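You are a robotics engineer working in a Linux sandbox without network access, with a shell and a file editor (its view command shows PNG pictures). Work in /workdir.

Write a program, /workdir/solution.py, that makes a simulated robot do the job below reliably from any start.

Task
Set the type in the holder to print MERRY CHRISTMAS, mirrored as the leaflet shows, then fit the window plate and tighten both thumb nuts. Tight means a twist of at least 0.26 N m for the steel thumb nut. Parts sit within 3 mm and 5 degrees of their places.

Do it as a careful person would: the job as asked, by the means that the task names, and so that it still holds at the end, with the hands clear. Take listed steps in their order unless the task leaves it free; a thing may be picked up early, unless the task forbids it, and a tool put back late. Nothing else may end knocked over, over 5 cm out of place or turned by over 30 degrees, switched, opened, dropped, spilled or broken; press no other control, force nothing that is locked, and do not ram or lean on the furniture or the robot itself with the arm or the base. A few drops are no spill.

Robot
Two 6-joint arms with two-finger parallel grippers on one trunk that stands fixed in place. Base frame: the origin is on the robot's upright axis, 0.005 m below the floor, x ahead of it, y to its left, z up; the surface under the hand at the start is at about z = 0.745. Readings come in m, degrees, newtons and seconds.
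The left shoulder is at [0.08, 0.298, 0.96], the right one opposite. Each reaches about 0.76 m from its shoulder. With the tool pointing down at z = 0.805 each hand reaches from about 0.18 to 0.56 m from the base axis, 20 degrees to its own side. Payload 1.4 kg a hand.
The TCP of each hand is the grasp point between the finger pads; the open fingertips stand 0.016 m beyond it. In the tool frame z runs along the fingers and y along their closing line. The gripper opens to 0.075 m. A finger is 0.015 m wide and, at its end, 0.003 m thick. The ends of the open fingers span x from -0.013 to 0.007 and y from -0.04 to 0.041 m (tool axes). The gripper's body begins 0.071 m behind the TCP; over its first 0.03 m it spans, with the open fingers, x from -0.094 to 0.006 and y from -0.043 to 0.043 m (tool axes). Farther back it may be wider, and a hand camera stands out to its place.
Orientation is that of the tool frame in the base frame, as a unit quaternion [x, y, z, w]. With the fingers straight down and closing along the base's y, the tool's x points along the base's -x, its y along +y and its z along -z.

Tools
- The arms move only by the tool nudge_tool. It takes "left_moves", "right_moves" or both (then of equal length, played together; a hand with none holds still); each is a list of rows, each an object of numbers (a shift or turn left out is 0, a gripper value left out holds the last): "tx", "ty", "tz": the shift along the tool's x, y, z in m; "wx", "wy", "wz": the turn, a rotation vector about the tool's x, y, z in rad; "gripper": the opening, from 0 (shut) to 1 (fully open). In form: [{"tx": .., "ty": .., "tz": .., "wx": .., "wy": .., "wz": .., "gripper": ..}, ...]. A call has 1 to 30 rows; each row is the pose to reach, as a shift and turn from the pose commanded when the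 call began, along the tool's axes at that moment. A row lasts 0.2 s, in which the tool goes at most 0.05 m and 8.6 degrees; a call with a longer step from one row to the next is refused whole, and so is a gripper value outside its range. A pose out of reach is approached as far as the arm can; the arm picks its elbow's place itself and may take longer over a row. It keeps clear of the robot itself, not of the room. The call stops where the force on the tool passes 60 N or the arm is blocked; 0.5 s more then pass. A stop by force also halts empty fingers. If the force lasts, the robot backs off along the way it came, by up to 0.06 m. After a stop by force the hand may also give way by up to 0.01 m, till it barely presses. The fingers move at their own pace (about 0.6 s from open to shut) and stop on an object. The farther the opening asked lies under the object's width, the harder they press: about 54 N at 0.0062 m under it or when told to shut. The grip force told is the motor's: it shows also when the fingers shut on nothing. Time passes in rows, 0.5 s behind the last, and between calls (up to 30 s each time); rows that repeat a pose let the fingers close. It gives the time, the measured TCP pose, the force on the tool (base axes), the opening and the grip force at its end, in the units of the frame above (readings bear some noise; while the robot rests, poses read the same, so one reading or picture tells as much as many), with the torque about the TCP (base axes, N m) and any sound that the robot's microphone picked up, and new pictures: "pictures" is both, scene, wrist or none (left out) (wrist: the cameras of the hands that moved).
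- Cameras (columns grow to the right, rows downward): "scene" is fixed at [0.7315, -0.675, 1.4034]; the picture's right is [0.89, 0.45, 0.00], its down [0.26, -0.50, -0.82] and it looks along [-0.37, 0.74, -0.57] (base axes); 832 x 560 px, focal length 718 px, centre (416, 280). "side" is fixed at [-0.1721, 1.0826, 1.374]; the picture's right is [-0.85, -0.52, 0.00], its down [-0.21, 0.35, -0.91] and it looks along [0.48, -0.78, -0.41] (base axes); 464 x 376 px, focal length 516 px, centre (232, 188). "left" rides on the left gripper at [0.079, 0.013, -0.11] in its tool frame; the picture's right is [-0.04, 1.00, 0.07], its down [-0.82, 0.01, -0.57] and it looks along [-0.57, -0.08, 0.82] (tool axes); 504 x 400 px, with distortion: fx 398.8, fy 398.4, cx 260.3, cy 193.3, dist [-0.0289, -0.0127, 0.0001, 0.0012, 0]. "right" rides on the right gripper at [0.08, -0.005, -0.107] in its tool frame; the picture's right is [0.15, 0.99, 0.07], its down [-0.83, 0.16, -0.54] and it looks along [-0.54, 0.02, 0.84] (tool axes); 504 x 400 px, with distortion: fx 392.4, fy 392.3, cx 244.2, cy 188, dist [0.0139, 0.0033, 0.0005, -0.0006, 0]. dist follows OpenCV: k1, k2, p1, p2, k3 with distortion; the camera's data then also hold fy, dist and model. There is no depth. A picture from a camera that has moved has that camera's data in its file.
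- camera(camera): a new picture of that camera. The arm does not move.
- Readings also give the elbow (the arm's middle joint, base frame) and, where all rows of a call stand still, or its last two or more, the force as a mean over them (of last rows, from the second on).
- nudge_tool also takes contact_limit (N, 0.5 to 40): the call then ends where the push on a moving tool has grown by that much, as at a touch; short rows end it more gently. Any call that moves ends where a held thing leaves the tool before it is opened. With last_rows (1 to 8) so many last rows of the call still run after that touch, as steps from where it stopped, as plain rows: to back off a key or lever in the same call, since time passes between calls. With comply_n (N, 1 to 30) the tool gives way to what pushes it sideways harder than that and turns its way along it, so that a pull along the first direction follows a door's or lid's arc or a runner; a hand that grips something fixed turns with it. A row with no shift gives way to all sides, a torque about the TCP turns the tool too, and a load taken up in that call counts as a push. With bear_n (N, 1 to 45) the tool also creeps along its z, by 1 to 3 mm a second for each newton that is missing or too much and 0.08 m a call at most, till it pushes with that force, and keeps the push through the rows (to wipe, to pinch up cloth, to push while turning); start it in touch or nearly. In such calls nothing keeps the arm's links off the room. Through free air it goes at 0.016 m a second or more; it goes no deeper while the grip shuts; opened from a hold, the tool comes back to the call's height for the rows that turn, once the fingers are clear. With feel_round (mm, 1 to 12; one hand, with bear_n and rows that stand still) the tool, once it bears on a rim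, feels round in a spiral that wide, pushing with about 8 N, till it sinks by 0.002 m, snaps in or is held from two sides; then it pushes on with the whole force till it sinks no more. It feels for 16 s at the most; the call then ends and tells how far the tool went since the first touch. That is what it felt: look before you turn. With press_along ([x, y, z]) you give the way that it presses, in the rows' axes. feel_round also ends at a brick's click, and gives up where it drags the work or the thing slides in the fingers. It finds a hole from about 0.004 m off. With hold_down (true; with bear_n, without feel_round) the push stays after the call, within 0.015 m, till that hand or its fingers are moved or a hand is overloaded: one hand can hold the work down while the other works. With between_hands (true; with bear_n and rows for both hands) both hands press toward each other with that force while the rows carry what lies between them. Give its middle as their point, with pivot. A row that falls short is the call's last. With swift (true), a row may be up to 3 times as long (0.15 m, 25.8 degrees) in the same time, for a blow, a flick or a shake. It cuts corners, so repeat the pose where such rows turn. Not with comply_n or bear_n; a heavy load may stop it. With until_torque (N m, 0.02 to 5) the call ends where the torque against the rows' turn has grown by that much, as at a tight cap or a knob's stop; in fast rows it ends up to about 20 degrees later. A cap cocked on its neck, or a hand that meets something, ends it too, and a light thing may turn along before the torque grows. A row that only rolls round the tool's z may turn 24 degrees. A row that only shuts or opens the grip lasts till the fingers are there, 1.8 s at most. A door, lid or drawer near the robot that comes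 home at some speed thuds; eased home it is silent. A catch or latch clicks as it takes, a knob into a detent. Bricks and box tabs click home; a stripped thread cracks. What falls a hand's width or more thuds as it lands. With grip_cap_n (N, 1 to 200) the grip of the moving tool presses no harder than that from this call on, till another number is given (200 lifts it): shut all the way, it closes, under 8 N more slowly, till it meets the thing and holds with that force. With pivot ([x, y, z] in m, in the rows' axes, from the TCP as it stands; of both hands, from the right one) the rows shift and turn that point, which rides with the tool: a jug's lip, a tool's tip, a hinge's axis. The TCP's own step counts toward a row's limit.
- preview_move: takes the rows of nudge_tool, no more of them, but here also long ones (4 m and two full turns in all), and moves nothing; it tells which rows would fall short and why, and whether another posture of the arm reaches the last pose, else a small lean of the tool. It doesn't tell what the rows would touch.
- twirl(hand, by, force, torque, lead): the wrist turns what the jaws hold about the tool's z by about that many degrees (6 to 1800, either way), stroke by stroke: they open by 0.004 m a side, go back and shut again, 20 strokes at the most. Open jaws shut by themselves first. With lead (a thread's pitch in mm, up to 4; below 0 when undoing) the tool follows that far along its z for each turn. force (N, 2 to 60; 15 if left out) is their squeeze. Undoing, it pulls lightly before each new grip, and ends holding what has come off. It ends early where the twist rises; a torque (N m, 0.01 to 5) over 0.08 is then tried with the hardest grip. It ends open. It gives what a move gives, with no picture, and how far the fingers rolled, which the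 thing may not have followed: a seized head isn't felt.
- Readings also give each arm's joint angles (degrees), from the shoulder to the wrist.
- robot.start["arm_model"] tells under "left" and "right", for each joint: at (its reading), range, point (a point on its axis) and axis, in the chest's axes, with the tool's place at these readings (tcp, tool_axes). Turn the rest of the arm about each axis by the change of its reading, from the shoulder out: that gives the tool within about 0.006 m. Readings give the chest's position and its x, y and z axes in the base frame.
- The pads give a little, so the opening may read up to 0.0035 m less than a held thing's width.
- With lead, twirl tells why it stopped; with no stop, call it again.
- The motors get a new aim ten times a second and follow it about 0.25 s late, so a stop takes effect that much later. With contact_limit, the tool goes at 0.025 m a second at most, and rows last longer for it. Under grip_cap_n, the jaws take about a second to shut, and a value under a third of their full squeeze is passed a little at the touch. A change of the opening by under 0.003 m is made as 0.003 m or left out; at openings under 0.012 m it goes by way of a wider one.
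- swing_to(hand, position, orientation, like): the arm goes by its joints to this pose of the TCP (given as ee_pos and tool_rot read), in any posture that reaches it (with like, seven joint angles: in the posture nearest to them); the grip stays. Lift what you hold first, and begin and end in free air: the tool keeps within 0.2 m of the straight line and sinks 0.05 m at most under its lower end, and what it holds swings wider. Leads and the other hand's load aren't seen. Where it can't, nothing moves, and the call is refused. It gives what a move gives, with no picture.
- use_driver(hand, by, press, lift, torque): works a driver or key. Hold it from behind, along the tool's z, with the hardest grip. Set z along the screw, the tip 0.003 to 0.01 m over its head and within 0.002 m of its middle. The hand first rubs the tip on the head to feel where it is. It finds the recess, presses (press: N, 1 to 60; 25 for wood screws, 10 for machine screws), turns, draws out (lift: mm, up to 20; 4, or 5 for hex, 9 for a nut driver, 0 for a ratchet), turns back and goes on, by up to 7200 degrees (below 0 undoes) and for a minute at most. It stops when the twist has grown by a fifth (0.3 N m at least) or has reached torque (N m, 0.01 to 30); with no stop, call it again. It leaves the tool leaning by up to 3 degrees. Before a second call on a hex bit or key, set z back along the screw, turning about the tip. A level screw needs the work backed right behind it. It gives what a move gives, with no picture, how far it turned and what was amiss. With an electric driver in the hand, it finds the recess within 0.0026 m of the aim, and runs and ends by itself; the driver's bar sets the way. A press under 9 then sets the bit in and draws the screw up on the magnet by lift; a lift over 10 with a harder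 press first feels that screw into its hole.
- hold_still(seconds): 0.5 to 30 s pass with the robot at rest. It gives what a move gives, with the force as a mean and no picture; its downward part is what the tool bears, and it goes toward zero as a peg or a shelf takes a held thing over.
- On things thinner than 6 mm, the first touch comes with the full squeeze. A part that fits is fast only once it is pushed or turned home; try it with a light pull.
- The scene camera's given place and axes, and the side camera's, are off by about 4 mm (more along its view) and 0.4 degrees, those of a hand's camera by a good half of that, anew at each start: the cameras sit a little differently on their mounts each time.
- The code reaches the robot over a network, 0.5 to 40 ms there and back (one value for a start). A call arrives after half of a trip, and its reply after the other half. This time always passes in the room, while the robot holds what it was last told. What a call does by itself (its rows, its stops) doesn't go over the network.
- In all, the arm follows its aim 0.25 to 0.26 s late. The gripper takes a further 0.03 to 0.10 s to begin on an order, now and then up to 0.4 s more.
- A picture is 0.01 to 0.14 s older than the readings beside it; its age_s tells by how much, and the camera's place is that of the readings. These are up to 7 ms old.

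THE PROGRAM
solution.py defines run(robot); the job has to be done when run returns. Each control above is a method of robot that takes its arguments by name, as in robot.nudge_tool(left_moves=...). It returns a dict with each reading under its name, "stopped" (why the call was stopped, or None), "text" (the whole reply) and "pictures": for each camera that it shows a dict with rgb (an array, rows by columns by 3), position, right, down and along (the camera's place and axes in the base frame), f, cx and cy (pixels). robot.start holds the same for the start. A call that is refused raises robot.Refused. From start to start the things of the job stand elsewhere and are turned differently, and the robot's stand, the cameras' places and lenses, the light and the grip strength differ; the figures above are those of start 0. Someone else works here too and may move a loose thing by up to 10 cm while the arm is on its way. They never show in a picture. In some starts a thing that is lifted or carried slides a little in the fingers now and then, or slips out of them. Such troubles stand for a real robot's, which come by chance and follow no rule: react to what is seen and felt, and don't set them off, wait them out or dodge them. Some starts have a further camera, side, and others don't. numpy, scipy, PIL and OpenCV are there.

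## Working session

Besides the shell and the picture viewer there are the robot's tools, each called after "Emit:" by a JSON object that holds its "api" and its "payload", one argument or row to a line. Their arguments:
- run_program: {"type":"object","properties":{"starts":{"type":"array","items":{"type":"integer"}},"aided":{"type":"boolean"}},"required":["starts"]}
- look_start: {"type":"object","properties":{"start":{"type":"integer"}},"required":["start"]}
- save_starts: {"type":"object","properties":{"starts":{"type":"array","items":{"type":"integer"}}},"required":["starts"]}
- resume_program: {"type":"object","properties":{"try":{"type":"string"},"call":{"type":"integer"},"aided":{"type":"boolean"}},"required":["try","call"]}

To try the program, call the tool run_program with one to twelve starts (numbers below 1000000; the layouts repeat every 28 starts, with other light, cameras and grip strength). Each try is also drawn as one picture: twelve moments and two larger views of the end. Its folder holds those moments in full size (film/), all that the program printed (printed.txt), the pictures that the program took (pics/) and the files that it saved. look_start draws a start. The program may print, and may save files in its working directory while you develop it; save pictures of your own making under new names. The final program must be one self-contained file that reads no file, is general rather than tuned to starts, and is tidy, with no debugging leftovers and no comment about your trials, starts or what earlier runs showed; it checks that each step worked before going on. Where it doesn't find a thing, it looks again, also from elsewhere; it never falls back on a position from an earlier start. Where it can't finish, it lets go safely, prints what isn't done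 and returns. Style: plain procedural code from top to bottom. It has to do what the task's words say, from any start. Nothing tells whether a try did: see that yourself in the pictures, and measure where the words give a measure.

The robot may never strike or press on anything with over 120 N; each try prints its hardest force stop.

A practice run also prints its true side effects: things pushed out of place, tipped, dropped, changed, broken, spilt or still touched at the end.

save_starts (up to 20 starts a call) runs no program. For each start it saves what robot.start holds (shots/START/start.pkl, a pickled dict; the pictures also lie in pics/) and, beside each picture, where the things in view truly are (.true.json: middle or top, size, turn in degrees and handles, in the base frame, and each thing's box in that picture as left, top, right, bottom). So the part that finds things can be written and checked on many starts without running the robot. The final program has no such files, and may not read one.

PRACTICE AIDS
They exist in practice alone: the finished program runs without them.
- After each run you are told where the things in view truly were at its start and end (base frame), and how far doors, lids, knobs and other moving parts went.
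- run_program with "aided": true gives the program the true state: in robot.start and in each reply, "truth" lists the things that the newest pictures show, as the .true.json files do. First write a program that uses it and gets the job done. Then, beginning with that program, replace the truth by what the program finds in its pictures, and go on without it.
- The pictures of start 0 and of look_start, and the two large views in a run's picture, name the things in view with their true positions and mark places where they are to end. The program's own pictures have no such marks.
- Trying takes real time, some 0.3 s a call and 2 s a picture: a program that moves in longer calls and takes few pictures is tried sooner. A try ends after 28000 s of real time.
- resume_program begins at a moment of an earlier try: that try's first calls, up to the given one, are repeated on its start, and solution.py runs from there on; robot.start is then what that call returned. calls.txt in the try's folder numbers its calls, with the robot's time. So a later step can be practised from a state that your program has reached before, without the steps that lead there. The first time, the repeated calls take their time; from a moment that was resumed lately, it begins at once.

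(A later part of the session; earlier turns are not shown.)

```bash
cd /workdir && cat src/n_nuts.py src/o_run.py dev/r2.py dev/sum.sh
```

```text
# ---------------------------------------------------------------- the thumb nuts

def upright_grips(nut):
    return [(grip_pose(nut["pose"][:3, 3] + [0, 0, 0.0055], spin(2, yaw * DEG)[:3, 1], 0), 2 * NUT_RADIUS * world["unit"], 0)
            for yaw in range(0, 360, 15)]


def nut_of(hand):
    """The nut on the stud at a hand's side, or None."""
    return next((thing for thing in seated_things() if thing.get("stud") == hand), None)


def on_stud(hand, height):
    """The point so many units above the holder on the axis of the stud at a hand's side."""
    return apply(world["holder"]["pose"], stud_place(-SIDE[hand], height))


def upright(tips, yaw):
    """Tool poses straight down with the fingers' ends round given points."""
    return shift(*np.transpose(tips)) @ spin(2, yaw) @ spin(1, np.pi) @ shift(*-PADS)


def pads_of(hand):
    return apply(tool(hand), PADS)


def yaw_of(hand):
    return heading(tool(hand) @ spin(1, np.pi))


def stroke_ends(hand):
    """The yaws at which a clockwise stroke of up to 160 degrees round the hand's stud begins and ends."""
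    yaws = np.arange(170, -171, -2) * DEG
    q, room = readings_for(hand, upright(on_stud(hand, NUT_HEIGHT), yaws))
    yaws = yaws[(room > 7 * DEG) & (body_room(hand, q) > 0.012)]
    if len(yaws) < 45:
        raise Unfinished("a stud is out of reach")
    middle, half = (yaws[0] + yaws[-1]) / 2, min((yaws[0] - yaws[-1]) / 2, 80 * DEG)
    return middle + half, middle - half


def roll_to(hand, tips, yaw):
    """Turn the upright hand about its own axis while the fingers' ends go to a point."""
    start, first = pads_of(hand), yaw_of(hand)
    shares = ramp(abs(yaw - first) / (7.2 * DEG))
    path = upright(start + np.minimum(4 * shares, 1)[:, None] * (tips - start), first + shares * (yaw - first))
    follow(hand, readings_for(hand, path)[0])


def start_nut(hand):
    """Slip the held nut over the stud and give it a first turn. Tells whether it did.

    The nut first touches the plate, which tells how high it is."""
    holder, nut, arm, unit = world["holder"], arms[hand]["held"], arms[hand], world["unit"]
    tip, corner = stud_place(-SIDE[hand], STUD_HEIGHT), np.array([-86 * SIDE[hand], 24, PLATE_THICKNESS]) * unit

    def at(place, x, y, up):
        yaw = heading(spin(1, np.pi) @ arm["hold"]) - heading(holder["pose"]) - 25 * DEG * SIDE[hand]
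        return shift(*place + np.array([x, y, up]) * MM) @ spin(2, yaw)

    def sees_holder(reach, level):
        return arm["held"] and confirm(see_held(hand) or look(hand), holder, reach, level)

    if not (carry(hand, holder["pose"] @ at(corner, 0, 0, 30)) and sees_holder(0.01, False)):
        return False
    line_up(hand, at(corner, 0, 0, 20), (0.0015, 0.003, 1 * DEG, 3 * DEG), tries=2)
    sinks(hand, at(corner, 0, 0, -7))
    gap = over_holder(hand)[2, 3] - corner[2]
    if gap > 0.009:
        del world["plate"]["seat"]
        return False
    arm["hold"] = above(arm["hold"], gap)
    rise_to(hand, tip[2] + 0.007)
    line_up(hand, at(tip, 0, 0, 6), (0.003, 0.002, 1 * DEG, 3 * DEG), tries=2)
    for x, y in [(0, 0)] + circle(1.5, 6)[::2] + circle(1.5, 6)[1::2] + circle(3, 8):
        if not sees_holder(0.004, True):
            return False
        line_up(hand, at(tip, x, y, 2.5), (0.0006, 0.001, 1 * DEG, 3 * DEG), tries=4)
        sinks(hand, at(tip, x, y, -8))
        if arm["held"] and over_holder(hand)[2, 3] < tip[2] - 0.003:
            roll_to(hand, pads_of(hand) - [0, 0, 0.004], stroke_ends(hand)[1])
            nut.update(stud=hand, seat=at(tip, 0, 0, -6), twists=[])
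            let_go(hand)
            return True
        rise_to(hand, tip[2] + 0.004)
    return False


def place_nuts():
    """Start a nut on each stud."""
    holder = world["holder"]
    for count in range(24):
        hands, nuts = [hand for hand in HANDS if not nut_of(hand)], likeliest("nut")
        if not hands:
            return
        bring_holder_near()
        yaws = spin(2, np.arange(0, 360, 30) * DEG)
        plans = [(plan_move(nut, upright_grips(nut), shift(*on_stud(hand, STUD_HEIGHT)) @ yaws, 0, [hand], [holder]), nut)
                 for hand in hands for nut in nuts if nut["pose"][2, 2] > 0.995]
        plan, nut = min((one for one in plans if one[0]), key=lambda one: one[0]["cost"], default=(None, None))
        if plan and plan["cost"] < 1 + count / 6:
            hand = plan["hand"]
            known = take(nut, plan) and start_nut(hand) or set_aside(hand)
            see_holder()
            if not known:
                find_again(nut)
            if "seat" not in world["plate"]:
                inspect_plate()
                fit_plate()
            mark("nut")
        elif not make_ready(nuts):
            find_all_again()
    raise Unfinished("the thumb nuts did not go on")


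def open_round_nut(hand, gape=GAPE):
    grip(hand, 2 * NUT_RADIUS * world["unit"] + gape)


def hold_down(hand):
    """Press the fingers' ends on the plate, close beside the nut, so that the holder stays put."""
    open_round_nut(hand, 0.003)
    glide(hand, above(tool(hand), on_stud(hand, 0)[2] - pads_of(hand)[2]), 0.004)
    press(hand, 18)


def stand_on_plate(hand):
    """Bring the fingers down round the nut on the hand's stud. Tells whether they got to the plate."""
    yaw = -10 * DEG * SIDE[hand]
    travel(hand, upright(on_stud(hand, 45), yaw), FULL_OPENING)
    if not confirm(look(hand), world["holder"], 0.014):
        return False
    glide(hand, upright(on_stud(hand, 11), yaw), width=2 * NUT_RADIUS * world["unit"] + GAPE)
    steer(hand, upright(on_stud(hand, 9), yaw), (0.001, 0.002, 1.5 * DEG, 4 * DEG), PADS, tries=3)
    hold_down(hand)
    dbg("  standing", hand, (pads_of(hand) - on_stud(hand, PLATE_THICKNESS)) / MM)
    return pads_of(hand)[2] < on_stud(hand, PLATE_THICKNESS + 6)[2]


def centre_on(hand, axis):
    """A guessed point of the gripped nut's axis, moved to half way between the pads."""
    closing = tool(hand)[:3, 1] * [1, 1, 0]
    return axis + closing * ((pads_of(hand) - axis) @ closing)


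def grasp_nut(hand, axis, yaw):
    """Open the fingers, turn them to a yaw round a point of the nut's axis, and grip. Tells whether they hold the nut."""
    open_round_nut(hand)
    roll_to(hand, axis, yaw)
    steer(hand, upright(axis, yaw), (0.0015, 0.0013, 2 * DEG, 4 * DEG), PADS, tries=2, touching=True)
    return abs(grip(hand, 0) - 2 * NUT_RADIUS * world["unit"] + 0.001) < 0.003


def run_down(hand, axis):
    """Turn the gripped nut through a stroke, in parts, till it resists. Gives the axis as felt, and whether it did."""
    arm, height = arms[hand], pads_of(hand)[2] - 0.001
    for yaw in np.linspace(yaw_of(hand), stroke_ends(hand)[1], 5)[1:]:
        roll_to(hand, np.r_[axis[:2], height], yaw)
        dbg("  part", (arm["q"][5] - arm["aim"][5]) / DEG, arm["width"] / MM, (pads_of(hand) - axis) / MM, axis / MM, pads_of(OTHER[hand]) / MM)
        if arm["unsure"] or arm["q"][5] - arm["aim"][5] > -0.2 * DEG:
            return axis, True
        axis = centre_on(hand, axis)
    return axis, False


def twist_home(hand):
    """Twist the gripped nut on, step by step, for as long as it resists. Gives the twist that it bore.

    The readings rise and fall as the knurls slip past the pads."""
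    twists = [press(hand, 4, 0.65)]
    for _ in range(10):
        twists.append(press(hand, 4, 0.65))
        borne = sorted(twists[-5:])[-2]
        dbg("  twist", np.array(twists[-2:]), yaw_of(hand) / DEG, arms[hand]["width"] / MM, pads_of(hand) / MM, pads_of(OTHER[hand]) / MM)
        if max(twists[-2:]) < ROLL_FRICTION + 0.06 or borne > FIRM:
            break
    press(hand, 0)
    return borne


def is_tight(nut):
    """Whether the nut bore a firm twist in the last grip or, where the pads slip, enough of a twist in the last three."""
    twists = [0, 0, 0] + nut["twists"]
    return twists[-1] > FIRM or min(twists[-3:]) > TIGHT + ROLL_FRICTION


def screw_down(hand):
    """Tighten the nut that the hand stands over as far as it goes. Tells whether the hand then stands on the plate again."""
    nut, first = nut_of(hand), stroke_ends(hand)[0]
    press(hand, 1)
    axis, resists, hard_grips = pads_of(hand) + [0, 0, 0.004], is_tight(nut), 0
    for _ in range(28):
        if arms[OTHER[hand]]["unsure"]:
            press(OTHER[hand], 18)
        for yaw in (first - 80 * DEG, first - 10 * DEG) if resists else [first]:
            if not grasp_nut(hand, axis, yaw):
                return False
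            axis = centre_on(hand, axis)
        if resists:
            nut["twists"].append(twist_home(hand))
            resists = nut["twists"][-1] > ROLL_FRICTION + TIGHT / 2
            hard_grips += resists
            if is_tight(nut) or hard_grips > 5:
                open_round_nut(hand)
                roll_to(hand, axis, -10 * DEG * SIDE[hand])
                hold_down(hand)
                return True
        if not resists:
            axis, resists = run_down(hand, axis)
    return False


def nut_is_on(hand):
    """Look whether there is a nut on the hand's stud."""
    holder, shape = world["holder"], nut_of(hand)["shape"]
    shifts = (square_shifts(0.001, 0.0005)[:, None] + np.arange(-0.002, 0.015, 0.0005)[:, None] * UP).reshape(-1, 3)
    work_with(hand)
    for yaw in (0, -40 * DEG * SIDE[hand]):
        travel(hand, upright(on_stud(hand, 50), yaw), FULL_OPENING)
        view = look(hand)
        confirm(view, holder)
        scores = merits([view], shape, shift(*on_stud(hand, PLATE_THICKNESS)), shifts)
        dbg("  NUT", hand, scores.max(), shifts[scores.argmax()] / MM)
        if scores.max() > 0.33:
            return True
    return False


def tighten_nuts():
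    """Each hand tightens its nut while the other holds the holder down; then both nuts are tried once more."""
    for _ in range(5):
        place_nuts()
        work_with(HANDS[0])
        done = all(stand_on_plate(hand) for hand in HANDS) and all(screw_down(hand) for hand in 2 * HANDS)
        mark("screwed")
        for hand in HANDS:
            if pads_of(hand)[2] < on_stud(hand, 30)[2]:
                press(hand, 0)
                open_round_nut(hand)
                glide(hand, above(tool(hand), 0.045), 0.012)
        if done and all(is_tight(nut_of(hand)) for hand in HANDS):
            return
        see_holder()
        for hand in HANDS:
            if not nut_is_on(hand):
                find_again(nut_of(hand))
    raise Unfinished("a thumb nut is not tight")


# ---------------------------------------------------------------- the job

def find_parts():
    for _ in range(3):
        world["sightings"] = []
        if all(calibrate(hand) for hand in HANDS):
            survey()
            dbg("FOUND", "".join(t["sign"] or "?" for t in things_of("block")), len(things_of("nut")), world["plate"]["merit"])
            return
    raise Unfinished("the arms could not be calibrated")


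def clear_hands():
    """Put down whatever is held, open the fingers and take both hands away from the work."""
    for hand in HANDS:
        if arms[hand]["held"]:
            set_aside(hand)
        elif lowest(hand, tool(hand)) < TRAVEL_HEIGHT - 0.02:
            let_go(hand, 0.006)
    for hand in HANDS:
        travel(hand, rest_pose(hand))


def run(robot):
    steps = [("finding the parts", find_parts), ("setting the type", set_type), ("fitting the plate", fit_plate),
             ("tightening the thumb nuts", tighten_nuts)]
    wake(robot)
    try:
        while steps:
            steps[0][1]()
            mark(steps[0][0])
            print("Done:", steps.pop(0)[0])
    except (Unfinished, robot.Refused) as trouble:
        print(f"Not done: {', '.join(name for name, _ in steps)} ({trouble})")
    clear_hands()




def undo_test(signs=(-1,-1,-1,-1)):
    def on_wood(h):
        p=apply(world['holder']['pose'],np.array([-116*SIDE[h],-30,0])*world['unit']);yaw=heading(world['holder']['pose'])+np.pi/2
        travel(h,upright(p+[0,0,0.045],yaw),FULL_OPENING);confirm(look(h),world['holder'],0.014)
        p=apply(world['holder']['pose'],np.array([-116*SIDE[h],-30,0])*world['unit'])
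        glide(h,upright(p+[0,0,0.025],yaw),width=0.004);steer(h,upright(p+[0,0,0.02],yaw),(0.001,0.002,1.5*DEG,4*DEG),PADS,tries=3)
        glide(h,upright(p-[0,0,0.003],yaw),0.004);press(h,18)
    def off(h): press(h,0);glide(h,above(tool(h),0.045),0.012)
    work_with('left');see_holder()
    for h in HANDS:
        on_wood(OTHER[h]);stand_on_plate(h)
        press(h,1);axis=pads_of(h)+[0,0,0.0055];first,last=stroke_ends(h)
        for yaw in (last+150*DEG,last+80*DEG): grasp_nut(h,axis,yaw);axis=centre_on(h,axis)
        z=pads_of(h)[2]
        print('undo',h,*['%.2f'%-press(h,0,0.65*s) for s in signs],'w%.0f dz%.1f'%(arms[h]['width']/MM,(pads_of(h)[2]-z)/MM))
        press(h,0);open_round_nut(h);off(h);off(OTHER[h])
_job=run
def run(robot):
    _job(robot);mark('end')
    if all(nut_of(h) for h in HANDS):
        print([np.round(nut_of(h)['twists'],2).tolist() for h in HANDS])
        undo_test();clear_hands()
#!/bin/bash
for d in /workdir/runs/$1_*; do echo -n "${d##*start}: "; for p in TAKE "inspected.*None$" again "FIND ALL" DOUBT UNSEATED SHIFT SEATED EASE RAKE "MARK slid" "MARK plate" "MARK nut" "MARK screwed" STOPPED; do n=$(grep -cE " $p" $d/dbg.txt); [ $n -gt 0 ] && echo -n "${p##* }=$n "; done; echo; done | sed 's/inspected.\*None\$/none/'
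```

```bash
cd /workdir && cat src/a_head.py src/b_geometry.py src/c_motion.py
```

```text
"""Set the type MERRY CHRISTMAS in its holder, fit the window plate and tighten both thumb nuts."""
import contextlib
import functools
import itertools

import cv2
import numpy as np
from numpy.lib.stride_tricks import sliding_window_view
from numpy.linalg import inv, norm
from scipy.optimize import least_squares
from scipy.spatial.transform import Rotation

MM, DEG = 0.001, np.pi / 180

# The far and the near row, each from the robot's right to its left, as the leaflet shows them. * is a snowflake.
ROWS = ("*MERRY*", "CHRISTMAS")
EITHER_WAY = "I*"
# The twist of a tight nut, the most that the wrist's friction adds to its reading, and the reading to aim for, in N m.
TIGHT, ROLL_FRICTION, FIRM = 0.26, 0.17, 0.58

# The robot. Both arms are reckoned with the same joint signs, from an upright upper arm and a level forearm.
HANDS = ("left", "right")
OTHER = {"left": "right", "right": "left"}
SIDE = {"left": 1, "right": -1}
SHOULDER = {hand: np.array([0.06, 0.3 * SIDE[hand], 0.96]) for hand in HANDS}
JOINT_AXES = (2, 1, 1, 1, 0, 2)
LINKS = np.array([[0.02, 0, 0], [0, 0, 0.264], [0.245, 0, 0.06], [0, 0, -0.074], [0, 0, 0], [-0.044, 0, -0.1663]])
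JOINT_RANGE = np.array([[-140, -86, -71, -176, -86, -116], [140, 116, 83, -4, 86, 116]]) * DEG
JOINT_ZEROS = np.array([0, 0, 90, 90, 90, 0])
JOINT_SIGNS = {hand: np.array([-side, 1, 1, 1, side, side]) for hand, side in SIDE.items()}
STRAIGHT_ELBOW = -76.2 * DEG
LINK_MASS = (0, 1.3, 1.0, 0.45, 0.4, 0.6)
LINK_CENTRE = np.array([[0, 0, 0], [0, 0, 0.13], [0.12, 0, 0.03], [0.04, 0, -0.074], [0, 0, -0.035], [0, 0, -0.076]])
SAG = np.array([0, 0.06, -0.03, 0.55, 0.75, 0]) * DEG
PLAY = np.array([0.14, 0.04, 0.02, 0.02, 0.04, 0.06]) * DEG
LAG = np.array([0.1, 0.1, 0.07, 0.26, 0.27, 0.26])
FRICTION = np.array([0.6, 0.55, 0.55, 0.87, 0.93, 0.9]) * DEG
LOAD_FRICTION = np.array([0, 0.12, 0.1, 0, 0, 0]) * DEG
DROOP = np.array([0, -0.029, -0.025, 0, 0, 0]) * DEG
STIFFNESS = np.array([70, 60, 70, 5, 5, 5])
ERROR_SPREAD = np.r_[0.003, 0.003, 0.012, np.array([0.2, 0.3, 0.6, 0.3, 0.4, 0.6, 4, 3, 4]) * DEG, [0.25] * 6]
MOUNT_SPREAD = np.repeat((0.002, 0.25 * DEG), 3)
FULL_OPENING, GAPE = 0.075, 0.014
TIP, PADS = np.array([0, 0, 0.016]), np.array([-0.002, 0, 0.016])
WEIGHTS = {"block": 0.06, "nut": 0.4, "plate": 1.3}

# The work is reckoned in a frame in which the mat's top has this height; each arm is calibrated to that frame.
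MAT_TOP = 0.748
TABLE_TOP = MAT_TOP - 0.008
TRAVEL_HEIGHT = MAT_TOP + 0.09

arms = {}
world = {}


class Unfinished(Exception):
    """A step of the job could not be done."""


# ---------------------------------------------------------------- geometry

def turn(vector):
    """Rotation matrices of rotation vectors."""
    vector = np.asarray(vector, float)
    return Rotation.from_rotvec(vector.reshape(-1, 3)).as_matrix().reshape(vector.shape[:-1] + (3, 3))


def turn_vector(matrix):
    return Rotation.from_matrix(matrix).as_rotvec()


def shift(x=0.0, y=0.0, z=0.0):
    """Poses (4 x 4) of plain shifts."""
    xyz = np.stack(np.broadcast_arrays(x, y, z), -1)
    pose = np.zeros(xyz.shape[:-1] + (4, 4)) + np.eye(4)
    pose[..., :3, 3] = xyz
    return pose


def spin(axis, angle):
    """Poses (4 x 4) of plain turns about axis 0, 1 or 2."""
    a, b = (axis + 1) % 3, (axis + 2) % 3
    pose = np.zeros(np.shape(angle) + (4, 4)) + np.eye(4)
    pose[..., a, a] = pose[..., b, b] = np.cos(angle)
    pose[..., b, a] = np.sin(angle)
    pose[..., a, b] = -np.sin(angle)
    return pose


def pose_of(position, axes):
    pose = np.eye(4)
    pose[:3, :3], pose[:3, 3] = axes, position
    return pose


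def displaced(pose, step):
    """The pose shifted by step[:3] and turned about its own origin by step[3:]."""
    return pose_of(pose[:3, 3] + step[:3], turn(step[3:]) @ pose[:3, :3])


def offset(pose, start):
    """The step that displaces start to pose."""
    return np.r_[pose[:3, 3] - start[:3, 3], turn_vector(pose[:3, :3] @ start[:3, :3].T)]


def apply(pose, points):
    return np.asarray(points) @ pose[:3, :3].T + pose[:3, 3]


def heading(pose):
    return np.arctan2(pose[..., 1, 0], pose[..., 0, 0])


def wrap(angle, period=2 * np.pi):
    return (angle + period / 2) % period - period / 2


def tool_pose(position, yaw, pitch):
    """Fingers down, closing across the direction yaw and leaning along it by pitch."""
    return shift(*position) @ spin(2, yaw) @ spin(1, np.pi - pitch)


# ---------------------------------------------------------------- the arms' kinematics

def joint_frames(hand, q):
    """The frame of each of the six joints, and last that of the tool."""
    frames, pose = [], shift(*SHOULDER[hand])
    for j in range(6):
        pose = pose @ spin(JOINT_AXES[j], q[..., j])
        frames.append(pose)
        pose = pose @ shift(*LINKS[j])
    return frames + [pose @ spin(1, np.pi)]


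def forward(hand, q):
    return joint_frames(hand, q)[-1]


def jacobian(hand, q, point=(0, 0, 0)):
    """Shift and turn of a point of the tool for each joint's turn."""
    frames = joint_frames(hand, q)
    axes = np.stack([frame[..., :3, axis] for frame, axis in zip(frames, JOINT_AXES)], -1)
    levers = (frames[-1] @ np.r_[point, 1])[..., :3, None] - np.stack([frame[..., :3, 3] for frame in frames[:6]], -1)
    return np.concatenate([np.cross(axes, levers, axis=-2), axes], -2)


def inverse(hand, pose):
    """Joint angles of tool poses; for one that is too far the arm is all but straight."""
    axes = pose[..., :3, :3] * [-1, 1, -1]
    wrist = pose[..., :3, 3] - axes @ LINKS[5] - SHOULDER[hand]
    azimuth = np.arctan2(wrist[..., 1], wrist[..., 0])
    local = spin(2, -azimuth)[..., :3, :3] @ axes
    pitch = np.arctan2(local[..., 0, 2], local[..., 2, 2])
    side = -np.arcsin(np.clip(local[..., 1, 2], -1, 1))
    roll = np.arctan2(local[..., 1, 0], local[..., 1, 1])
    out = np.hypot(wrist[..., 0], wrist[..., 1]) - LINKS[0, 0] - LINKS[3, 2] * np.sin(pitch)
    up = wrist[..., 2] - LINKS[3, 2] * np.cos(pitch)
    upper, fore = LINKS[1, 2], norm(LINKS[2])
    cosine = (out ** 2 + up ** 2 - upper ** 2 - fore ** 2) / (2 * upper * fore)
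    bend = np.arccos(np.clip(cosine, -1, np.cos(2 * DEG)))
    lift = np.arctan2(out, up) - np.arctan2(fore * np.sin(bend), upper + fore * np.cos(bend))
    elbow = bend - np.arctan2(LINKS[2, 0], LINKS[2, 2])
    return np.stack([azimuth, lift, elbow, pitch - lift - elbow, side, roll], -1)


def weight_torque(hand, q):
    """Roughly what the arm's own weight asks of each joint."""
    frames = joint_frames(hand, q)
    torque, mass, moment = np.zeros(np.shape(q)), 0.0, 0.0
    for j in range(5, 0, -1):
        mass += LINK_MASS[j]
        moment = moment + LINK_MASS[j] * (frames[j] @ np.r_[LINK_CENTRE[j], 1])[..., :2]
        lever, axis = moment - mass * frames[j][..., :2, 3], frames[j][..., :2, JOINT_AXES[j]]
        torque[..., j] = 9.81 * (lever[..., 0] * axis[..., 1] - lever[..., 1] * axis[..., 0])
    return torque


def joint_errors(hand, q, errors):
    """What the joints are off by besides their fixed offsets: their sag, and a correction in the readings that
    makes up for the wrist's offsets at the tool and fades as the elbow straightens."""
    correction = np.array([0.227 * errors[9], -0.19 * errors[10], 0.0035 - 0.035 * errors[9], 0, -0.6 * DEG, 0])
    step = correction + np.zeros(np.shape(q))
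    step[..., :3] += np.cross(correction[3:], forward(hand, q)[..., :3, 3] - [0.5, 0, MAT_TOP])
    change = np.linalg.solve(jacobian(hand, q), step[..., None])[..., 0]
    change *= 8 * DEG / np.maximum(np.abs(change).max(-1, keepdims=True), 8 * DEG)
    return change + SAG * (1 + errors[12:18]) * weight_torque(hand, q)


def true_pose(hand, q, errors):
    """Where the tool truly is at the readings q. errors: of the arm's base (6), joints (6) and sag (6)."""
    q = q + errors[6:12]
    return base_error(errors) @ forward(hand, q + joint_errors(hand, q, errors))


def base_error(errors):
    return displaced(shift(0.5, 0, MAT_TOP), errors[:6]) @ shift(-0.5, 0, -MAT_TOP)


def readings_for(hand, pose, rounds=4):
    """The joint readings at which the tool truly has these poses, and their room to the limits."""
    errors = arms[hand]["errors"]
    true = q = inverse(hand, inv(base_error(errors)) @ pose)
    for _ in range(rounds):
        q = true - joint_errors(hand, np.clip(q, *JOINT_RANGE), errors)
    q = q - errors[6:12]
    room = np.minimum(q - JOINT_RANGE[0], JOINT_RANGE[1] - q).min(-1)
    return q, np.minimum(room, true[..., 2] - JOINT_RANGE[0, 2])


# ---------------------------------------------------------------- the hands' shape

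def finger_points():
    """Points all over one finger, from its inner face at y = 0."""
    points = []
    for depth in np.r_[0:32:4, 34:91:8] * MM:
        flare = np.interp(depth, (0, 0.03, 0.05, 0.06, 0.066), (0.0055, 0.033, 0.054, 0.072, 0.094))
        thickness = np.interp(depth, (0, 0.028, 0.07), (0.002, 0.007, 0.022))
        points += [(x, y, TIP[2] - depth) for x in np.linspace(-flare, 0.006, 4 + int(flare / 0.011))
                   for y in (0, thickness)]
    return np.array(points)


FINGER = finger_points()
CORNERS = np.array(list(itertools.product((-1, 1), repeat=3)))
CAMERA_BODY = np.vstack([CORNERS * 0.577, np.eye(3), -np.eye(3)]) * [0.014, 0.02, 0.014] + [0.008, 0, -0.02]
GRIPPER_BODY = CORNERS * [0.05, 0.043, 0.015] - [0.044, 0, 0.086]


def fingers(width):
    return [(FINGER + [0, width / 2, 0]) * [1, side, 1] for side in (1, -1)]


def hand_points(hand, width):
    return np.vstack(fingers(width) + [arms[hand]["camera"][:3, 3] + CAMERA_BODY, GRIPPER_BODY])


def hand_places(hand, poses, width):
    return hand_points(hand, width) @ np.swapaxes(poses[..., :3, :3], -1, -2) + poses[..., None, :3, 3]


def body_room(hand, q):
    """How far the hand, taken as three balls, is from the robot's pedestal and from its shoulder."""
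    x, y, z, _ = np.moveaxis(forward(hand, q) @ [[-0.014, 0.088, -0.042], [0] * 3, [-0.02, -0.125, -0.077], [1] * 3], -2, 0)
    pedestal = norm(np.maximum([x - 0.158, np.abs(y) - 0.43, z - 0.853], 0), axis=0)
    shoulder = norm([x - SHOULDER[hand][0], y - SHOULDER[hand][1], np.maximum(z - 0.967, 0)], axis=0) - 0.065
    return (np.minimum(pedestal, shoulder) - [0.052, 0.021, 0.076]).min(-1)


def lowest(hand, poses, width=FULL_OPENING):
    return (poses[..., 2, :3] @ hand_points(hand, width).T).min(-1) + poses[..., 2, 3]


# ---------------------------------------------------------------- moving

def take_readings(reply):
    for hand in HANDS:
        arm = arms[hand]
        q = (np.delete(reply[hand + "_joint angles"], 2) - JOINT_ZEROS) * DEG * JOINT_SIGNS[hand]
        slope = jacobian(hand, q)[:3]
        miss = reply[hand + "_ee_pos"] - forward(hand, q)[:3, 3]
        arm["q"] = q = q + slope.T @ np.linalg.solve(slope @ slope.T + 0.01 * np.eye(3), miss)
        arm["links"] = np.clip(arm.get("links", q), q - PLAY, q + PLAY)
        arm["width"] = reply[hand + "_gripper_width"]
        arm["held"] = arm.get("held") if arm["width"] > 0.002 else None
    return reply


def tool(hand):
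    return true_pose(hand, arms[hand]["links"], arms[hand]["errors"])


def swing(hand, pose):
    """Go to a pose as the motors read it, with the elbow up; this also makes the commanded pose known."""
    aim = inverse(hand, pose)
    take_readings(world["robot"].swing_to(hand=hand, position=pose[:3, 3].tolist(),
                                          orientation=Rotation.from_matrix(pose[:3, :3]).as_quat().tolist(),
                                          like=np.insert(aim / DEG * JOINT_SIGNS[hand] + JOINT_ZEROS, 2, 0).tolist()))
    arms[hand].update(command=pose, aim=aim, unsure=False)


def eased(rows):
    """The aims after the first, with more between them where the elbow is nearly straight and would jump."""
    for last, row in zip(rows, rows[1:]):
        bend = max(min(last[2], row[2]) - STRAIGHT_ELBOW, 3 * DEG)
        parts = 1 + int(np.abs(row - last).max() / (0.12 * bend)) * (bend < 14 * DEG)
        yield from np.linspace(last, row, parts + 1)[1:]


def command(hand, joint_rows, width=None, **options):
    """Give the motors a list of aims, one for each row."""
    arm, poses = arms[hand], []
    if arm["unsure"]:
        with contextlib.suppress(world["robot"].Refused):
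            swing(hand, arm["command"])
    for pose in forward(hand, np.array(list(eased([arm["aim"], *joint_rows])))):
        last = poses[-1] if poses else arm["command"]
        step = offset(pose, last)
        parts = 1 + int(max(norm(step[:3]) / 0.049, norm(step[3:]) / (8.4 * DEG)))
        poses += [displaced(last, step * (k + 1) / parts) for k in range(parts)]
    while poses:
        back, rows = inv(arm["command"]), []
        while poses and len(rows) < 30:
            step = offset(back @ poses[0], np.eye(4))
            if norm(step[3:]) > 3.05:
                break
            rows.append(dict(zip(("tx", "ty", "tz", "wx", "wy", "wz"), step.round(7).tolist())))
            arm["command"] = poses.pop(0)
        if width is not None:
            rows[0]["gripper"] = float(np.clip(width / FULL_OPENING, 0, 1))
        reply = take_readings(world["robot"].nudge_tool(**{hand + "_moves": rows}, **options))
        if reply["stopped"] or "out of reach" in reply["text"] or arm["q"][2] < STRAIGHT_ELBOW:
            arm["held"] = None if "left the tool" in str(reply["stopped"]) else arm["held"]
            for one in HANDS if reply["stopped"] else [hand]:
                q = arms[one]["q"] + max(-68 * DEG - arms[one]["q"][2], 0) * np.array([0, -0.55, 1, -0.45, 0, 0])
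                arms[one].update(command=forward(one, q), aim=q, unsure=True)
            return reply
    arm["aim"] = np.array(joint_rows[-1])
    return reply


def dead_band(hand, q):
    """The middle and the half width of the band of aims in which friction keeps each joint still."""
    arm, load = arms[hand], weight_torque(hand, q)
    back, forth = arm["drag"]
    middle = DROOP * load + (back + forth) / 2
    if arm["held"]:
        middle += WEIGHTS[arm["held"]["kind"]] * jacobian(hand, q, arm["hold"][:3, 3])[..., 2, :] / STIFFNESS
    return middle, FRICTION + LOAD_FRICTION * np.abs(load) + (forth - back) / 2


def follow(hand, path, width=None):
    """Lead the joints along a path, one point a row, aiming ahead by their friction and lag."""
    path = np.vstack([arms[hand]["q"], path])
    speed = np.gradient(np.vstack([path[0], path, path[-1]]), axis=0)[1:-1] / 0.2
    middle, friction = dead_band(hand, path)
    rows = path + middle + friction * np.tanh(speed / (0.1 * DEG)) + LAG * speed
    return command(hand, np.clip(np.vstack([rows, path[-1] + middle[-1]]), *JOINT_RANGE), width)


def grip(hand, width, force=200):
    """Open or shut the fingers while the arm stays as it is."""
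    command(hand, [arms[hand]["aim"]] * 3, width, grip_cap_n=force)
    return arms[hand]["width"]


def press(hand, force, twist=0.0):
    """Have the motors press the fingers' ends down and twist them clockwise. Gives the twist that is then read."""
    arm = arms[hand]
    torque = jacobian(hand, arm["q"], PADS).T @ (0, 0, -force, 0, 0, -twist)
    middle, friction = dead_band(hand, arm["q"])
    aim = arm["q"] + middle + torque / STIFFNESS + friction * np.tanh(torque / 0.2)
    return command(hand, [*np.linspace(arm["aim"], aim, 4)[1:], aim])[hand + "_ft_torque"][2]


def miss_of(hand, links, goal, point):
    there = shift(*point)
    return offset(goal @ there, true_pose(hand, links, arms[hand]["errors"]) @ there)


def step_to(hand, goal, slack, point=TIP, pace=0.006, width=None):
    """One short move. The big joints stick and slip, so it uses as few of them as the slack allows.

    slack: how far the point may end off sideways and in height, and the tool in tilt and in yaw."""
    arm, allowed = arms[hand], np.repeat(slack, (2, 1, 2, 1))
    for big in ((), (1,), (0,), (0, 1), (1, 2), (0, 1, 2)):
        joints, links = list(big) + [3, 4, 5], arm["links"].copy()
        for _ in range(3):
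            slope = jacobian(hand, links + arm["errors"][6:12], point)[:, joints] / allowed[:, None]
            pull = slope.T @ (miss_of(hand, links, goal, point) / allowed)
            links[joints] += np.linalg.solve(slope.T @ slope + 100 * np.eye(len(joints)), pull)
        if np.abs(miss_of(hand, links, goal, point) / allowed).max() < 0.8:
            break
    change = links - arm["links"]
    start, moving = arm["q"], np.abs(change) > 0.03 * DEG
    target = np.clip(np.where(moving, links + PLAY * np.sign(change), start), *JOINT_RANGE)
    rows = 1 + int(max(norm(miss_of(hand, arm["links"], goal, point)[:3]), 0.1 * np.abs(change).max()) / pace)
    follow(hand, np.linspace(start, target, rows + 1)[1:], width)
    return target - start, arm["q"] - start


def steer(hand, goal, slack, point=TIP, tries=6, touching=False):
    """Bring the tool to a pose close by. What it learns of the joints' friction is kept unless it touches something."""
    arm, drag = arms[hand], arms[hand]["drag"]
    for count in range(tries + 1):
        there = np.all(np.abs(miss_of(hand, arm["links"], goal, point)) < np.repeat(slack, (2, 1, 2, 1)))
        dbg("   steer", miss_of(hand, arm["links"], goal, point) / np.repeat((MM, DEG), 3))
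        if there or count == tries:
            arm["drag"] = drag if touching else arm["drag"]
            return there
        wanted, got = step_to(hand, goal, slack, point)
        short = np.clip(wanted - got, -0.4 * DEG, 0.4 * DEG) * [wanted < -0.05 * DEG, wanted > 0.05 * DEG]
        arm["drag"] = np.clip(arm["drag"] + 0.3 * short, -0.6 * DEG, 0.6 * DEG)


def ramp(count):
    """How much of a move is done after each row, for one that takes so many rows at full speed."""
    rows = np.arange(int(count) + 3)
    progress = np.cumsum(np.minimum(np.minimum(rows + 1, rows[::-1] + 0.4), 3))
    return progress / progress[-1]


def raised(hand, pose):
    """The pose lifted clear of everything on the table; far out, it also comes a little nearer."""
    lift = max(TRAVEL_HEIGHT - lowest(hand, pose), 0)
    inward = (SHOULDER[hand] - pose[:3, 3]) * [1, 1, 0]
    poses = shift(*(np.linspace(0, lift, 6)[:, None] * inward / norm(inward) + [0, 0, lift]).T) @ pose
    return poses[np.minimum(readings_for(hand, poses)[1], 10 * DEG).argmax()]


def travel(hand, goal, width=None):
    """Up, across above the things, and down to the goal."""
    arm, start = arms[hand], tool(hand)
    up = readings_for(hand, np.linspace(start, raised(hand, start), 4))[0]
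    down = readings_for(hand, np.linspace(raised(hand, goal), goal, 4))[0]
    across = np.linspace(up[-1], down[0], 12)[1:-1]
    poses = true_pose(hand, across, arm["errors"])
    points = hand_places(hand, poses, FULL_OPENING)
    if arm["held"]:
        points = np.hstack([points, [apply(pose @ arm["hold"], arm["held"]["shape"]["corners"]) for pose in poses]])
    lift = np.maximum(TRAVEL_HEIGHT - points[..., 2], 1.3 * (0.015 - leaflet_room(points)) if "leaflet" in world else 0)
    across[:, 1] -= np.maximum(lift / np.maximum(norm((points - SHOULDER[hand])[..., :2], axis=2), 0.2), 0).max(1)
    path = np.clip(np.vstack([arm["q"], up[1:], across, down]), *JOINT_RANGE)
    poses = forward(hand, path)
    steps = np.array([offset(b, a) for a, b in zip(poses, poses[1:])])
    effort = np.max([norm(steps[:, :3] / [0.04, 0.04, 0.02], axis=1), norm(steps[:, 3:], axis=1) / (6.5 * DEG),
                     np.abs(np.diff(path, axis=0)).max(1) / (8 * DEG)], axis=0)
    effort = np.r_[0, np.cumsum(effort + 1e-6)]
    progress = effort[-1] * ramp(effort[-1])
    follow(hand, np.array([np.interp(progress, effort, joint) for joint in path.T]).T, width)
    arm.update(links=arm["q"], drag=0.6 * arm["drag"])


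def rest_pose(hand):
    return tool_pose((0.24, 0.53 * SIDE[hand], 0.92), 40 * DEG * SIDE[hand], 10 * DEG)


def work_with(hand):
    """Get the other hand out of the way."""
    other = OTHER[hand]
    if norm(offset(rest_pose(other), tool(other))[:3]) > 0.05:
        travel(other, rest_pose(other))


def wake(robot):
    world.clear()
    world.update(robot=robot, unit=1.03 * MM, things=[], reserved=[], failed=[], searches=0)
    for hand in HANDS:
        picture = robot.start["pictures"][hand]
        axes = Rotation.from_matrix(np.c_[picture["right"], picture["down"], picture["along"]]).as_matrix()
        read = pose_of(robot.start[hand + "_ee_pos"], Rotation.from_quat(robot.start[hand + "_tool_rot"]).as_matrix())
        mount = inv(read) @ pose_of(picture["position"], axes)
        arms[hand] = {"mount": mount, "camera": mount, "errors": np.zeros(18), "drag": np.zeros((2, 6)),
                      "optics": optics_of(picture)}
    for hand in HANDS:
        swing(hand, rest_pose(hand))
    take_readings(robot.hold_still(seconds=0.5))
```

```bash
cd /workdir && cat src/j_handle.py; grep -n -E "plate over|PLATE|EASE|MARK (plate|setting|fitting)" runs/034_start21/dbg.txt runs/034_start23/dbg.txt | cut -c1-170
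```

```text
# ---------------------------------------------------------------- taking and putting down

# One picture of a nut tells neither how far away it is nor how it is turned.
NUT_SPREAD = (0.003, 0.003, 0.0002, 0.002, 0.002, 0.002)


def sight_axes(view, thing):
    """Axes whose z runs from the camera to a thing."""
    line = middle_of(thing) - view["pose"][:3, 3]
    across = np.cross(line, view["pose"][:3, 1])
    axes = np.c_[across, np.cross(line, across), line]
    return axes / norm(axes, axis=0)


def refit(view, thing, spread, reach, axes=np.eye(3), turns=(np.eye(4),)):
    """Find a thing in one view near where it should be. Gives its merit and pose."""
    shape, pose, covers = whole_shape(thing), thing["pose"], covers_for(thing)
    sparse = dict(shape, edges=shape["edges"][::1 + len(shape["edges"]) // 400])
    shifts, trials = square_shifts(reach, 0.001) @ sight_axes(view, thing).T, []
    for start in shift(*middle_of(thing)) @ turns @ shift(*-middle_of(thing)) @ pose:
        start = shift(*shifts[merits([view], sparse, start, shifts, covers).argmax()]) @ start
        found = fit([view], shape, start, spread, (4, 2.5, 1.5), covers, axes, pose)[0]
        trials.append((merit([view], shape, found, covers), found))
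    return max(trials, key=lambda trial: trial[0])


def glide(hand, goal, pace=0.008, width=None):
    """Move in a straight line, by so much in a row."""
    start = tool(hand)
    step = offset(goal, start)
    rows = 2 + int(norm(step * np.repeat((1, 0.12), 3)) / pace)
    shares = np.sin(np.linspace(0, np.pi / 2, rows + 1)[1:]) ** 1.5
    path = readings_for(hand, np.array([displaced(start, step * share) for share in shares]))[0]
    return follow(hand, np.clip(path, *JOINT_RANGE), width)


def above(pose, height):
    return shift(0, 0, height) @ pose


def held_pose(hand):
    return tool(hand) @ arms[hand]["hold"]


def see_held(hand):
    """Measure how the held thing sits in the hand. Gives the view, or None if the thing is not made out.

    It counts as having turned between the pads only if that fits clearly better."""
    arm, thing, pose = arms[hand], arms[hand]["held"], tool(hand)
    if not thing:
        return None
    view, thing["pose"] = look(hand), held_pose(hand)
    nut, step = thing["kind"] == "nut", (8 if thing["kind"] == "block" else 2) * DEG
    score, found = refit(view, thing, NUT_SPREAD if nut else (0.003, 0.002, 0.003, 0.02, 0.03, 0.02), 0.01, pose[:3, :3])
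    for steps in () if nut else ((0, -1, 1), (-2, 2, -3.5, 3.5)):
        turns = [pose_of(np.zeros(3), turn(pose[:3, 1] * count * step)) for count in steps]
        turned = refit(view, thing, (0.003, 0.002, 0.003, 0.02, 0.1 * steps[-1], 0.02), 0.01, pose[:3, :3], turns)
        score, found = turned if turned[0] > score + 0.05 else (score, found)
        if score > 0.42:
            break
    dbg("  held", score, offset(inv(pose) @ found, arm["hold"]) / np.repeat((MM, DEG), 3))
    if score < (0.25 if thing["kind"] == "plate" else 0.33):
        return None
    thing["pose"], arm["hold"] = found, inv(pose) @ found
    return view


def relocate(thing, pose):
    """Note a thing's new pose; what sits in the holder goes with it."""
    thing["pose"] = pose
    for other in seated_things() if thing is world["holder"] else ():
        other["pose"] = pose @ other["seat"]


def confirm(view, thing, reach=0.01, level=False):
    """Tell whether the view shows a resting thing about where it should be, and note where exactly.

    level: its height and tilt are known already."""
    small = thing["kind"] in ("block", "nut")
    spread = np.array((0.003, 0.003, 0.002, 0.02, 0.02, 0.1) if small else (0.005, 0.005, 0.001, 0.005, 0.005, 0.05))
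    spread[2:5] *= 0.01 if level else 1
    if thing["kind"] == "nut":
        score, pose = refit(view, thing, NUT_SPREAD, reach, sight_axes(view, thing))
    else:
        score, pose = refit(view, thing, spread, reach, turns=spin(2, np.array([0, -1, 1]) * (8 if small else 2) * DEG))
    dbg("  confirm", thing["kind"], score, offset(pose, thing["pose"]) / np.repeat((MM, DEG), 3))
    seen = score > (0.38 if small else 0.3) and not (thing["sign"] and proof(view, dict(thing, pose=pose)) < -0.85)
    if seen:
        relocate(thing, pose)
    return seen


def close_on(thing, plan, force=25):
    """Grip a thing as planned, after a last look at it. Tells whether that worked; if not, the hand is clear again."""
    hand, arm = plan["hand"], arms[plan["hand"]]
    travel(hand, above(thing["pose"] @ plan["grip"], 0.04), FULL_OPENING)
    if not confirm(look(hand), thing):
        world["failed"].append(thing["pose"] @ plan["grip"])
        return False
    flat = thing["kind"] == "plate" and thing["pose"][2, 3] < MAT_TOP + 0.005
    pose, slack = above(thing["pose"] @ plan["grip"], 0.002 * flat), np.array([0.001, 0.0014, 2 * DEG, 1.5 * DEG])
    glide(hand, above(pose, 0.024), width=plan["width"] + GAPE)
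    glide(hand, pose)
    if not steer(hand, pose, slack, tries=2):
        steer(hand, pose, slack * (2, 1.2, 2, 2), tries=3, touching=True)
    if flat:
        press(hand, 2.5)
    dbg("  before closing", arm["q"] / DEG, thing["kind"] in ("nut", "block") and pose[2, 2] > -0.85 and (lambda r: (r[0], offset(r[1], thing["pose"])[:3] / MM))((lambda v: refit(v, thing, NUT_SPREAD, 0.008, sight_axes(v, thing)))(look(hand))))
    hold = inv(tool(hand)) @ thing["pose"]
    arm["hold"] = squared(hold) if thing["kind"] == "block" else hold
    width = grip(hand, 0, force)
    dbg("  gripped", width / MM, plan["width"] / MM)
    if 0.3 * plan["width"] < width < plan["width"] + 0.002:
        return True
    world["failed"].append(pose)
    let_go(hand, max(GAPE, plan["width"] + GAPE - width))
    return False


def let_go(hand, gape=GAPE):
    pose, arms[hand]["held"] = tool(hand), None
    grip(hand, arms[hand]["width"] + gape)
    glide(hand, above(pose, 0.045), 0.012)


def take(thing, plan):
    """Pick a thing up as planned. Tells whether the hand then holds it."""
    hand = plan["hand"]
    dbg("TAKE", thing["kind"], thing["sign"], middle_of(thing) / MM, hand, plan["cost"], "to", plan["goal"][:3, 3] / MM, "lean", np.arccos(-(thing["pose"] @ plan["grip"])[2, 2].clip(-1, 1)) / DEG)
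    work_with(hand)
    if not close_on(thing, plan, 200 if thing["kind"] == "plate" else 25):
        return False
    arms[hand]["held"] = thing
    glide(hand, above(tool(hand), 0.045), 0.012)
    if not arms[hand]["held"]:
        world["failed"].append(thing["pose"] @ plan["grip"])
    return bool(arms[hand]["held"])


def carry(hand, goal):
    """Carry the held thing to a pose in the air. Tells whether it is still in the hand."""
    thing = arms[hand]["held"]
    if thing:
        travel(hand, goal @ inv(arms[hand]["hold"]))
        thing["pose"] = held_pose(hand)
    return bool(arms[hand]["held"])


def put_down(hand, goal):
    """Set the held thing down. Tells whether it is then seen there."""
    thing = arms[hand]["held"]
    if not carry(hand, above(goal, 0.03)):
        return False
    see_held(hand)
    glide(hand, above(goal, -0.001) @ inv(arms[hand]["hold"]), 0.006)
    let_go(hand)
    if goal[2, 2] > 0.9:
        foot = apply(goal, thing["shape"]["corners"])[:, 2].min()
        goal = shift(*goal[:2, 3], foot) @ spin(2, heading(goal))
    thing["pose"] = goal
    return confirm(look(hand), thing)


def over_holder(hand):
    """The held thing's pose in the holder's frame."""
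    return inv(world["holder"]["pose"]) @ held_pose(hand)


def tool_for(hand, seat):
    """The tool pose that gives the held thing this pose in the holder's frame."""
    return world["holder"]["pose"] @ seat @ inv(arms[hand]["hold"])


def line_up(hand, seat, slack, point=(0, 0, 0), **options):
    """Steer the held thing to a pose in the holder's frame; the slack holds for a point of the thing."""
    return steer(hand, tool_for(hand, seat), slack, apply(arms[hand]["hold"], point), **options)


def sinks(hand, seat, point=(0, 0, 0)):
    """Lower the held thing gently to a pose in the holder's frame. Tells whether its point gets that low."""
    glide(hand, tool_for(hand, seat), 0.003)
    miss = apply(over_holder(hand), point) - apply(seat, point)
    dbg("  sinks", miss / MM)
    return miss[2] < 0.0023 and bool(arms[hand]["held"])


def rise_to(hand, height, point=(0, 0, 0)):
    """Lift the held thing straight up till its point is so high above the holder."""
    glide(hand, above(tool(hand), height - apply(over_holder(hand), point)[2]), 0.006)


runs/034_start21/dbg.txt:847:[958] MARK setting the type
runs/034_start21/dbg.txt:869:[985]   plate over [ 0.84 -3.27 39.15 -1.52 -0.4  -0.36]
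runs/034_start21/dbg.txt:877:[990]   plate over [-3.09  1.08 29.   -0.02  0.66  0.14]
runs/034_start21/dbg.txt:887:[997]   plate over [-0.3  -0.34 25.6  -0.99  0.3  -0.03]
runs/034_start21/dbg.txt:891:[1001] MARK plate
runs/034_start21/dbg.txt:893:[1003]   PLATE [0.39 0.66 0.65 0.45 0.42] [ 5.21  1.74 16.35  0.06  0.   -0.25]
runs/034_start21/dbg.txt:894:[1003] EASE left [ 5.21  2.24 16.36] [ 5.21  1.25 16.34]
runs/034_start21/dbg.txt:962:[1066] MARK plate
runs/034_start21/dbg.txt:964:[1068]   PLATE [0.33 0.6  0.66 0.37 0.45] [ 9.56  4.58 21.66  0.04  0.02  0.05]
runs/034_start21/dbg.txt:965:[1069] EASE right [ 9.56  4.67 21.63] [ 9.56  4.49 21.7 ]
runs/034_start21/dbg.txt:979:[1084] MARK plate
runs/034_start21/dbg.txt:981:[1086]   PLATE [0.28 0.22 0.61 0.37 0.42] [-0.57  4.53 21.74  0.04 -0.03 -1.2 ]
runs/034_start21/dbg.txt:982:[1087] EASE left [-0.54  6.92 21.68] [-0.59  2.15 21.8 ]
runs/034_start21/dbg.txt:1051:[1151] MARK plate
runs/034_start21/dbg.txt:1054:[1163]   PLATE [0.41 0.5  0.69 0.4  0.46] [ 8.06  3.52 21.84 -0.04 -0.    0.49]
runs/034_start21/dbg.txt:1055:[1165] EASE right [ 8.06  4.5  21.84] [ 8.07  2.54 21.83]
runs/034_start21/dbg.txt:1069:[1180] MARK plate
runs/034_start21/dbg.txt:1071:[1182]   PLATE [0.56 0.31 0.33 0.44 0.44] [ 3.18 -2.17  0.71  0.02 -0.02  0.05]
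runs/034_start21/dbg.txt:1074:[1184] MARK fitting the plate
runs/034_start23/dbg.txt:757:[861] MARK setting the type
runs/034_start23/dbg.txt:783:[891]   plate over [ 4.37 -3.2  40.13 -0.35 -0.03  1.22]
runs/034_start23/dbg.txt:791:[896]   plate over [-1.86 -0.07 28.61  1.18  0.46 -0.03]
runs/034_start23/dbg.txt:798:[900]   plate over [ 0.42  0.78 25.19  3.63 -0.14 -0.7 ]
runs/034_start23/dbg.txt:802:[904] MARK plate
runs/034_start23/dbg.txt:804:[906]   PLATE [0.36 0.64 0.63 0.33 0.4 ] [-6.33  3.92 16.32  0.1   0.01  0.78]
runs/034_start23/dbg.txt:805:[907] EASE left [-6.32  2.39 16.34] [-6.34  5.45 16.3 ]
runs/034_start23/dbg.txt:819:[922] MARK plate
runs/034_start23/dbg.txt:821:[924]   PLATE [0.42 0.57 0.64 0.39 0.25] [ 2.5   3.47 21.4   0.02  0.03  0.21]
runs/034_start23/dbg.txt:822:[925] EASE right [ 2.5   3.88 21.34] [ 2.5   3.05 21.46]
runs/034_start23/dbg.txt:836:[940] MARK plate
runs/034_start23/dbg.txt:838:[942]   PLATE [0.58 0.31 0.31 0.26 0.26] [-1.08 -0.06 -0.09  0.01 -0.04 -0.07]
runs/034_start23/dbg.txt:841:[944] MARK fitting the plate
```

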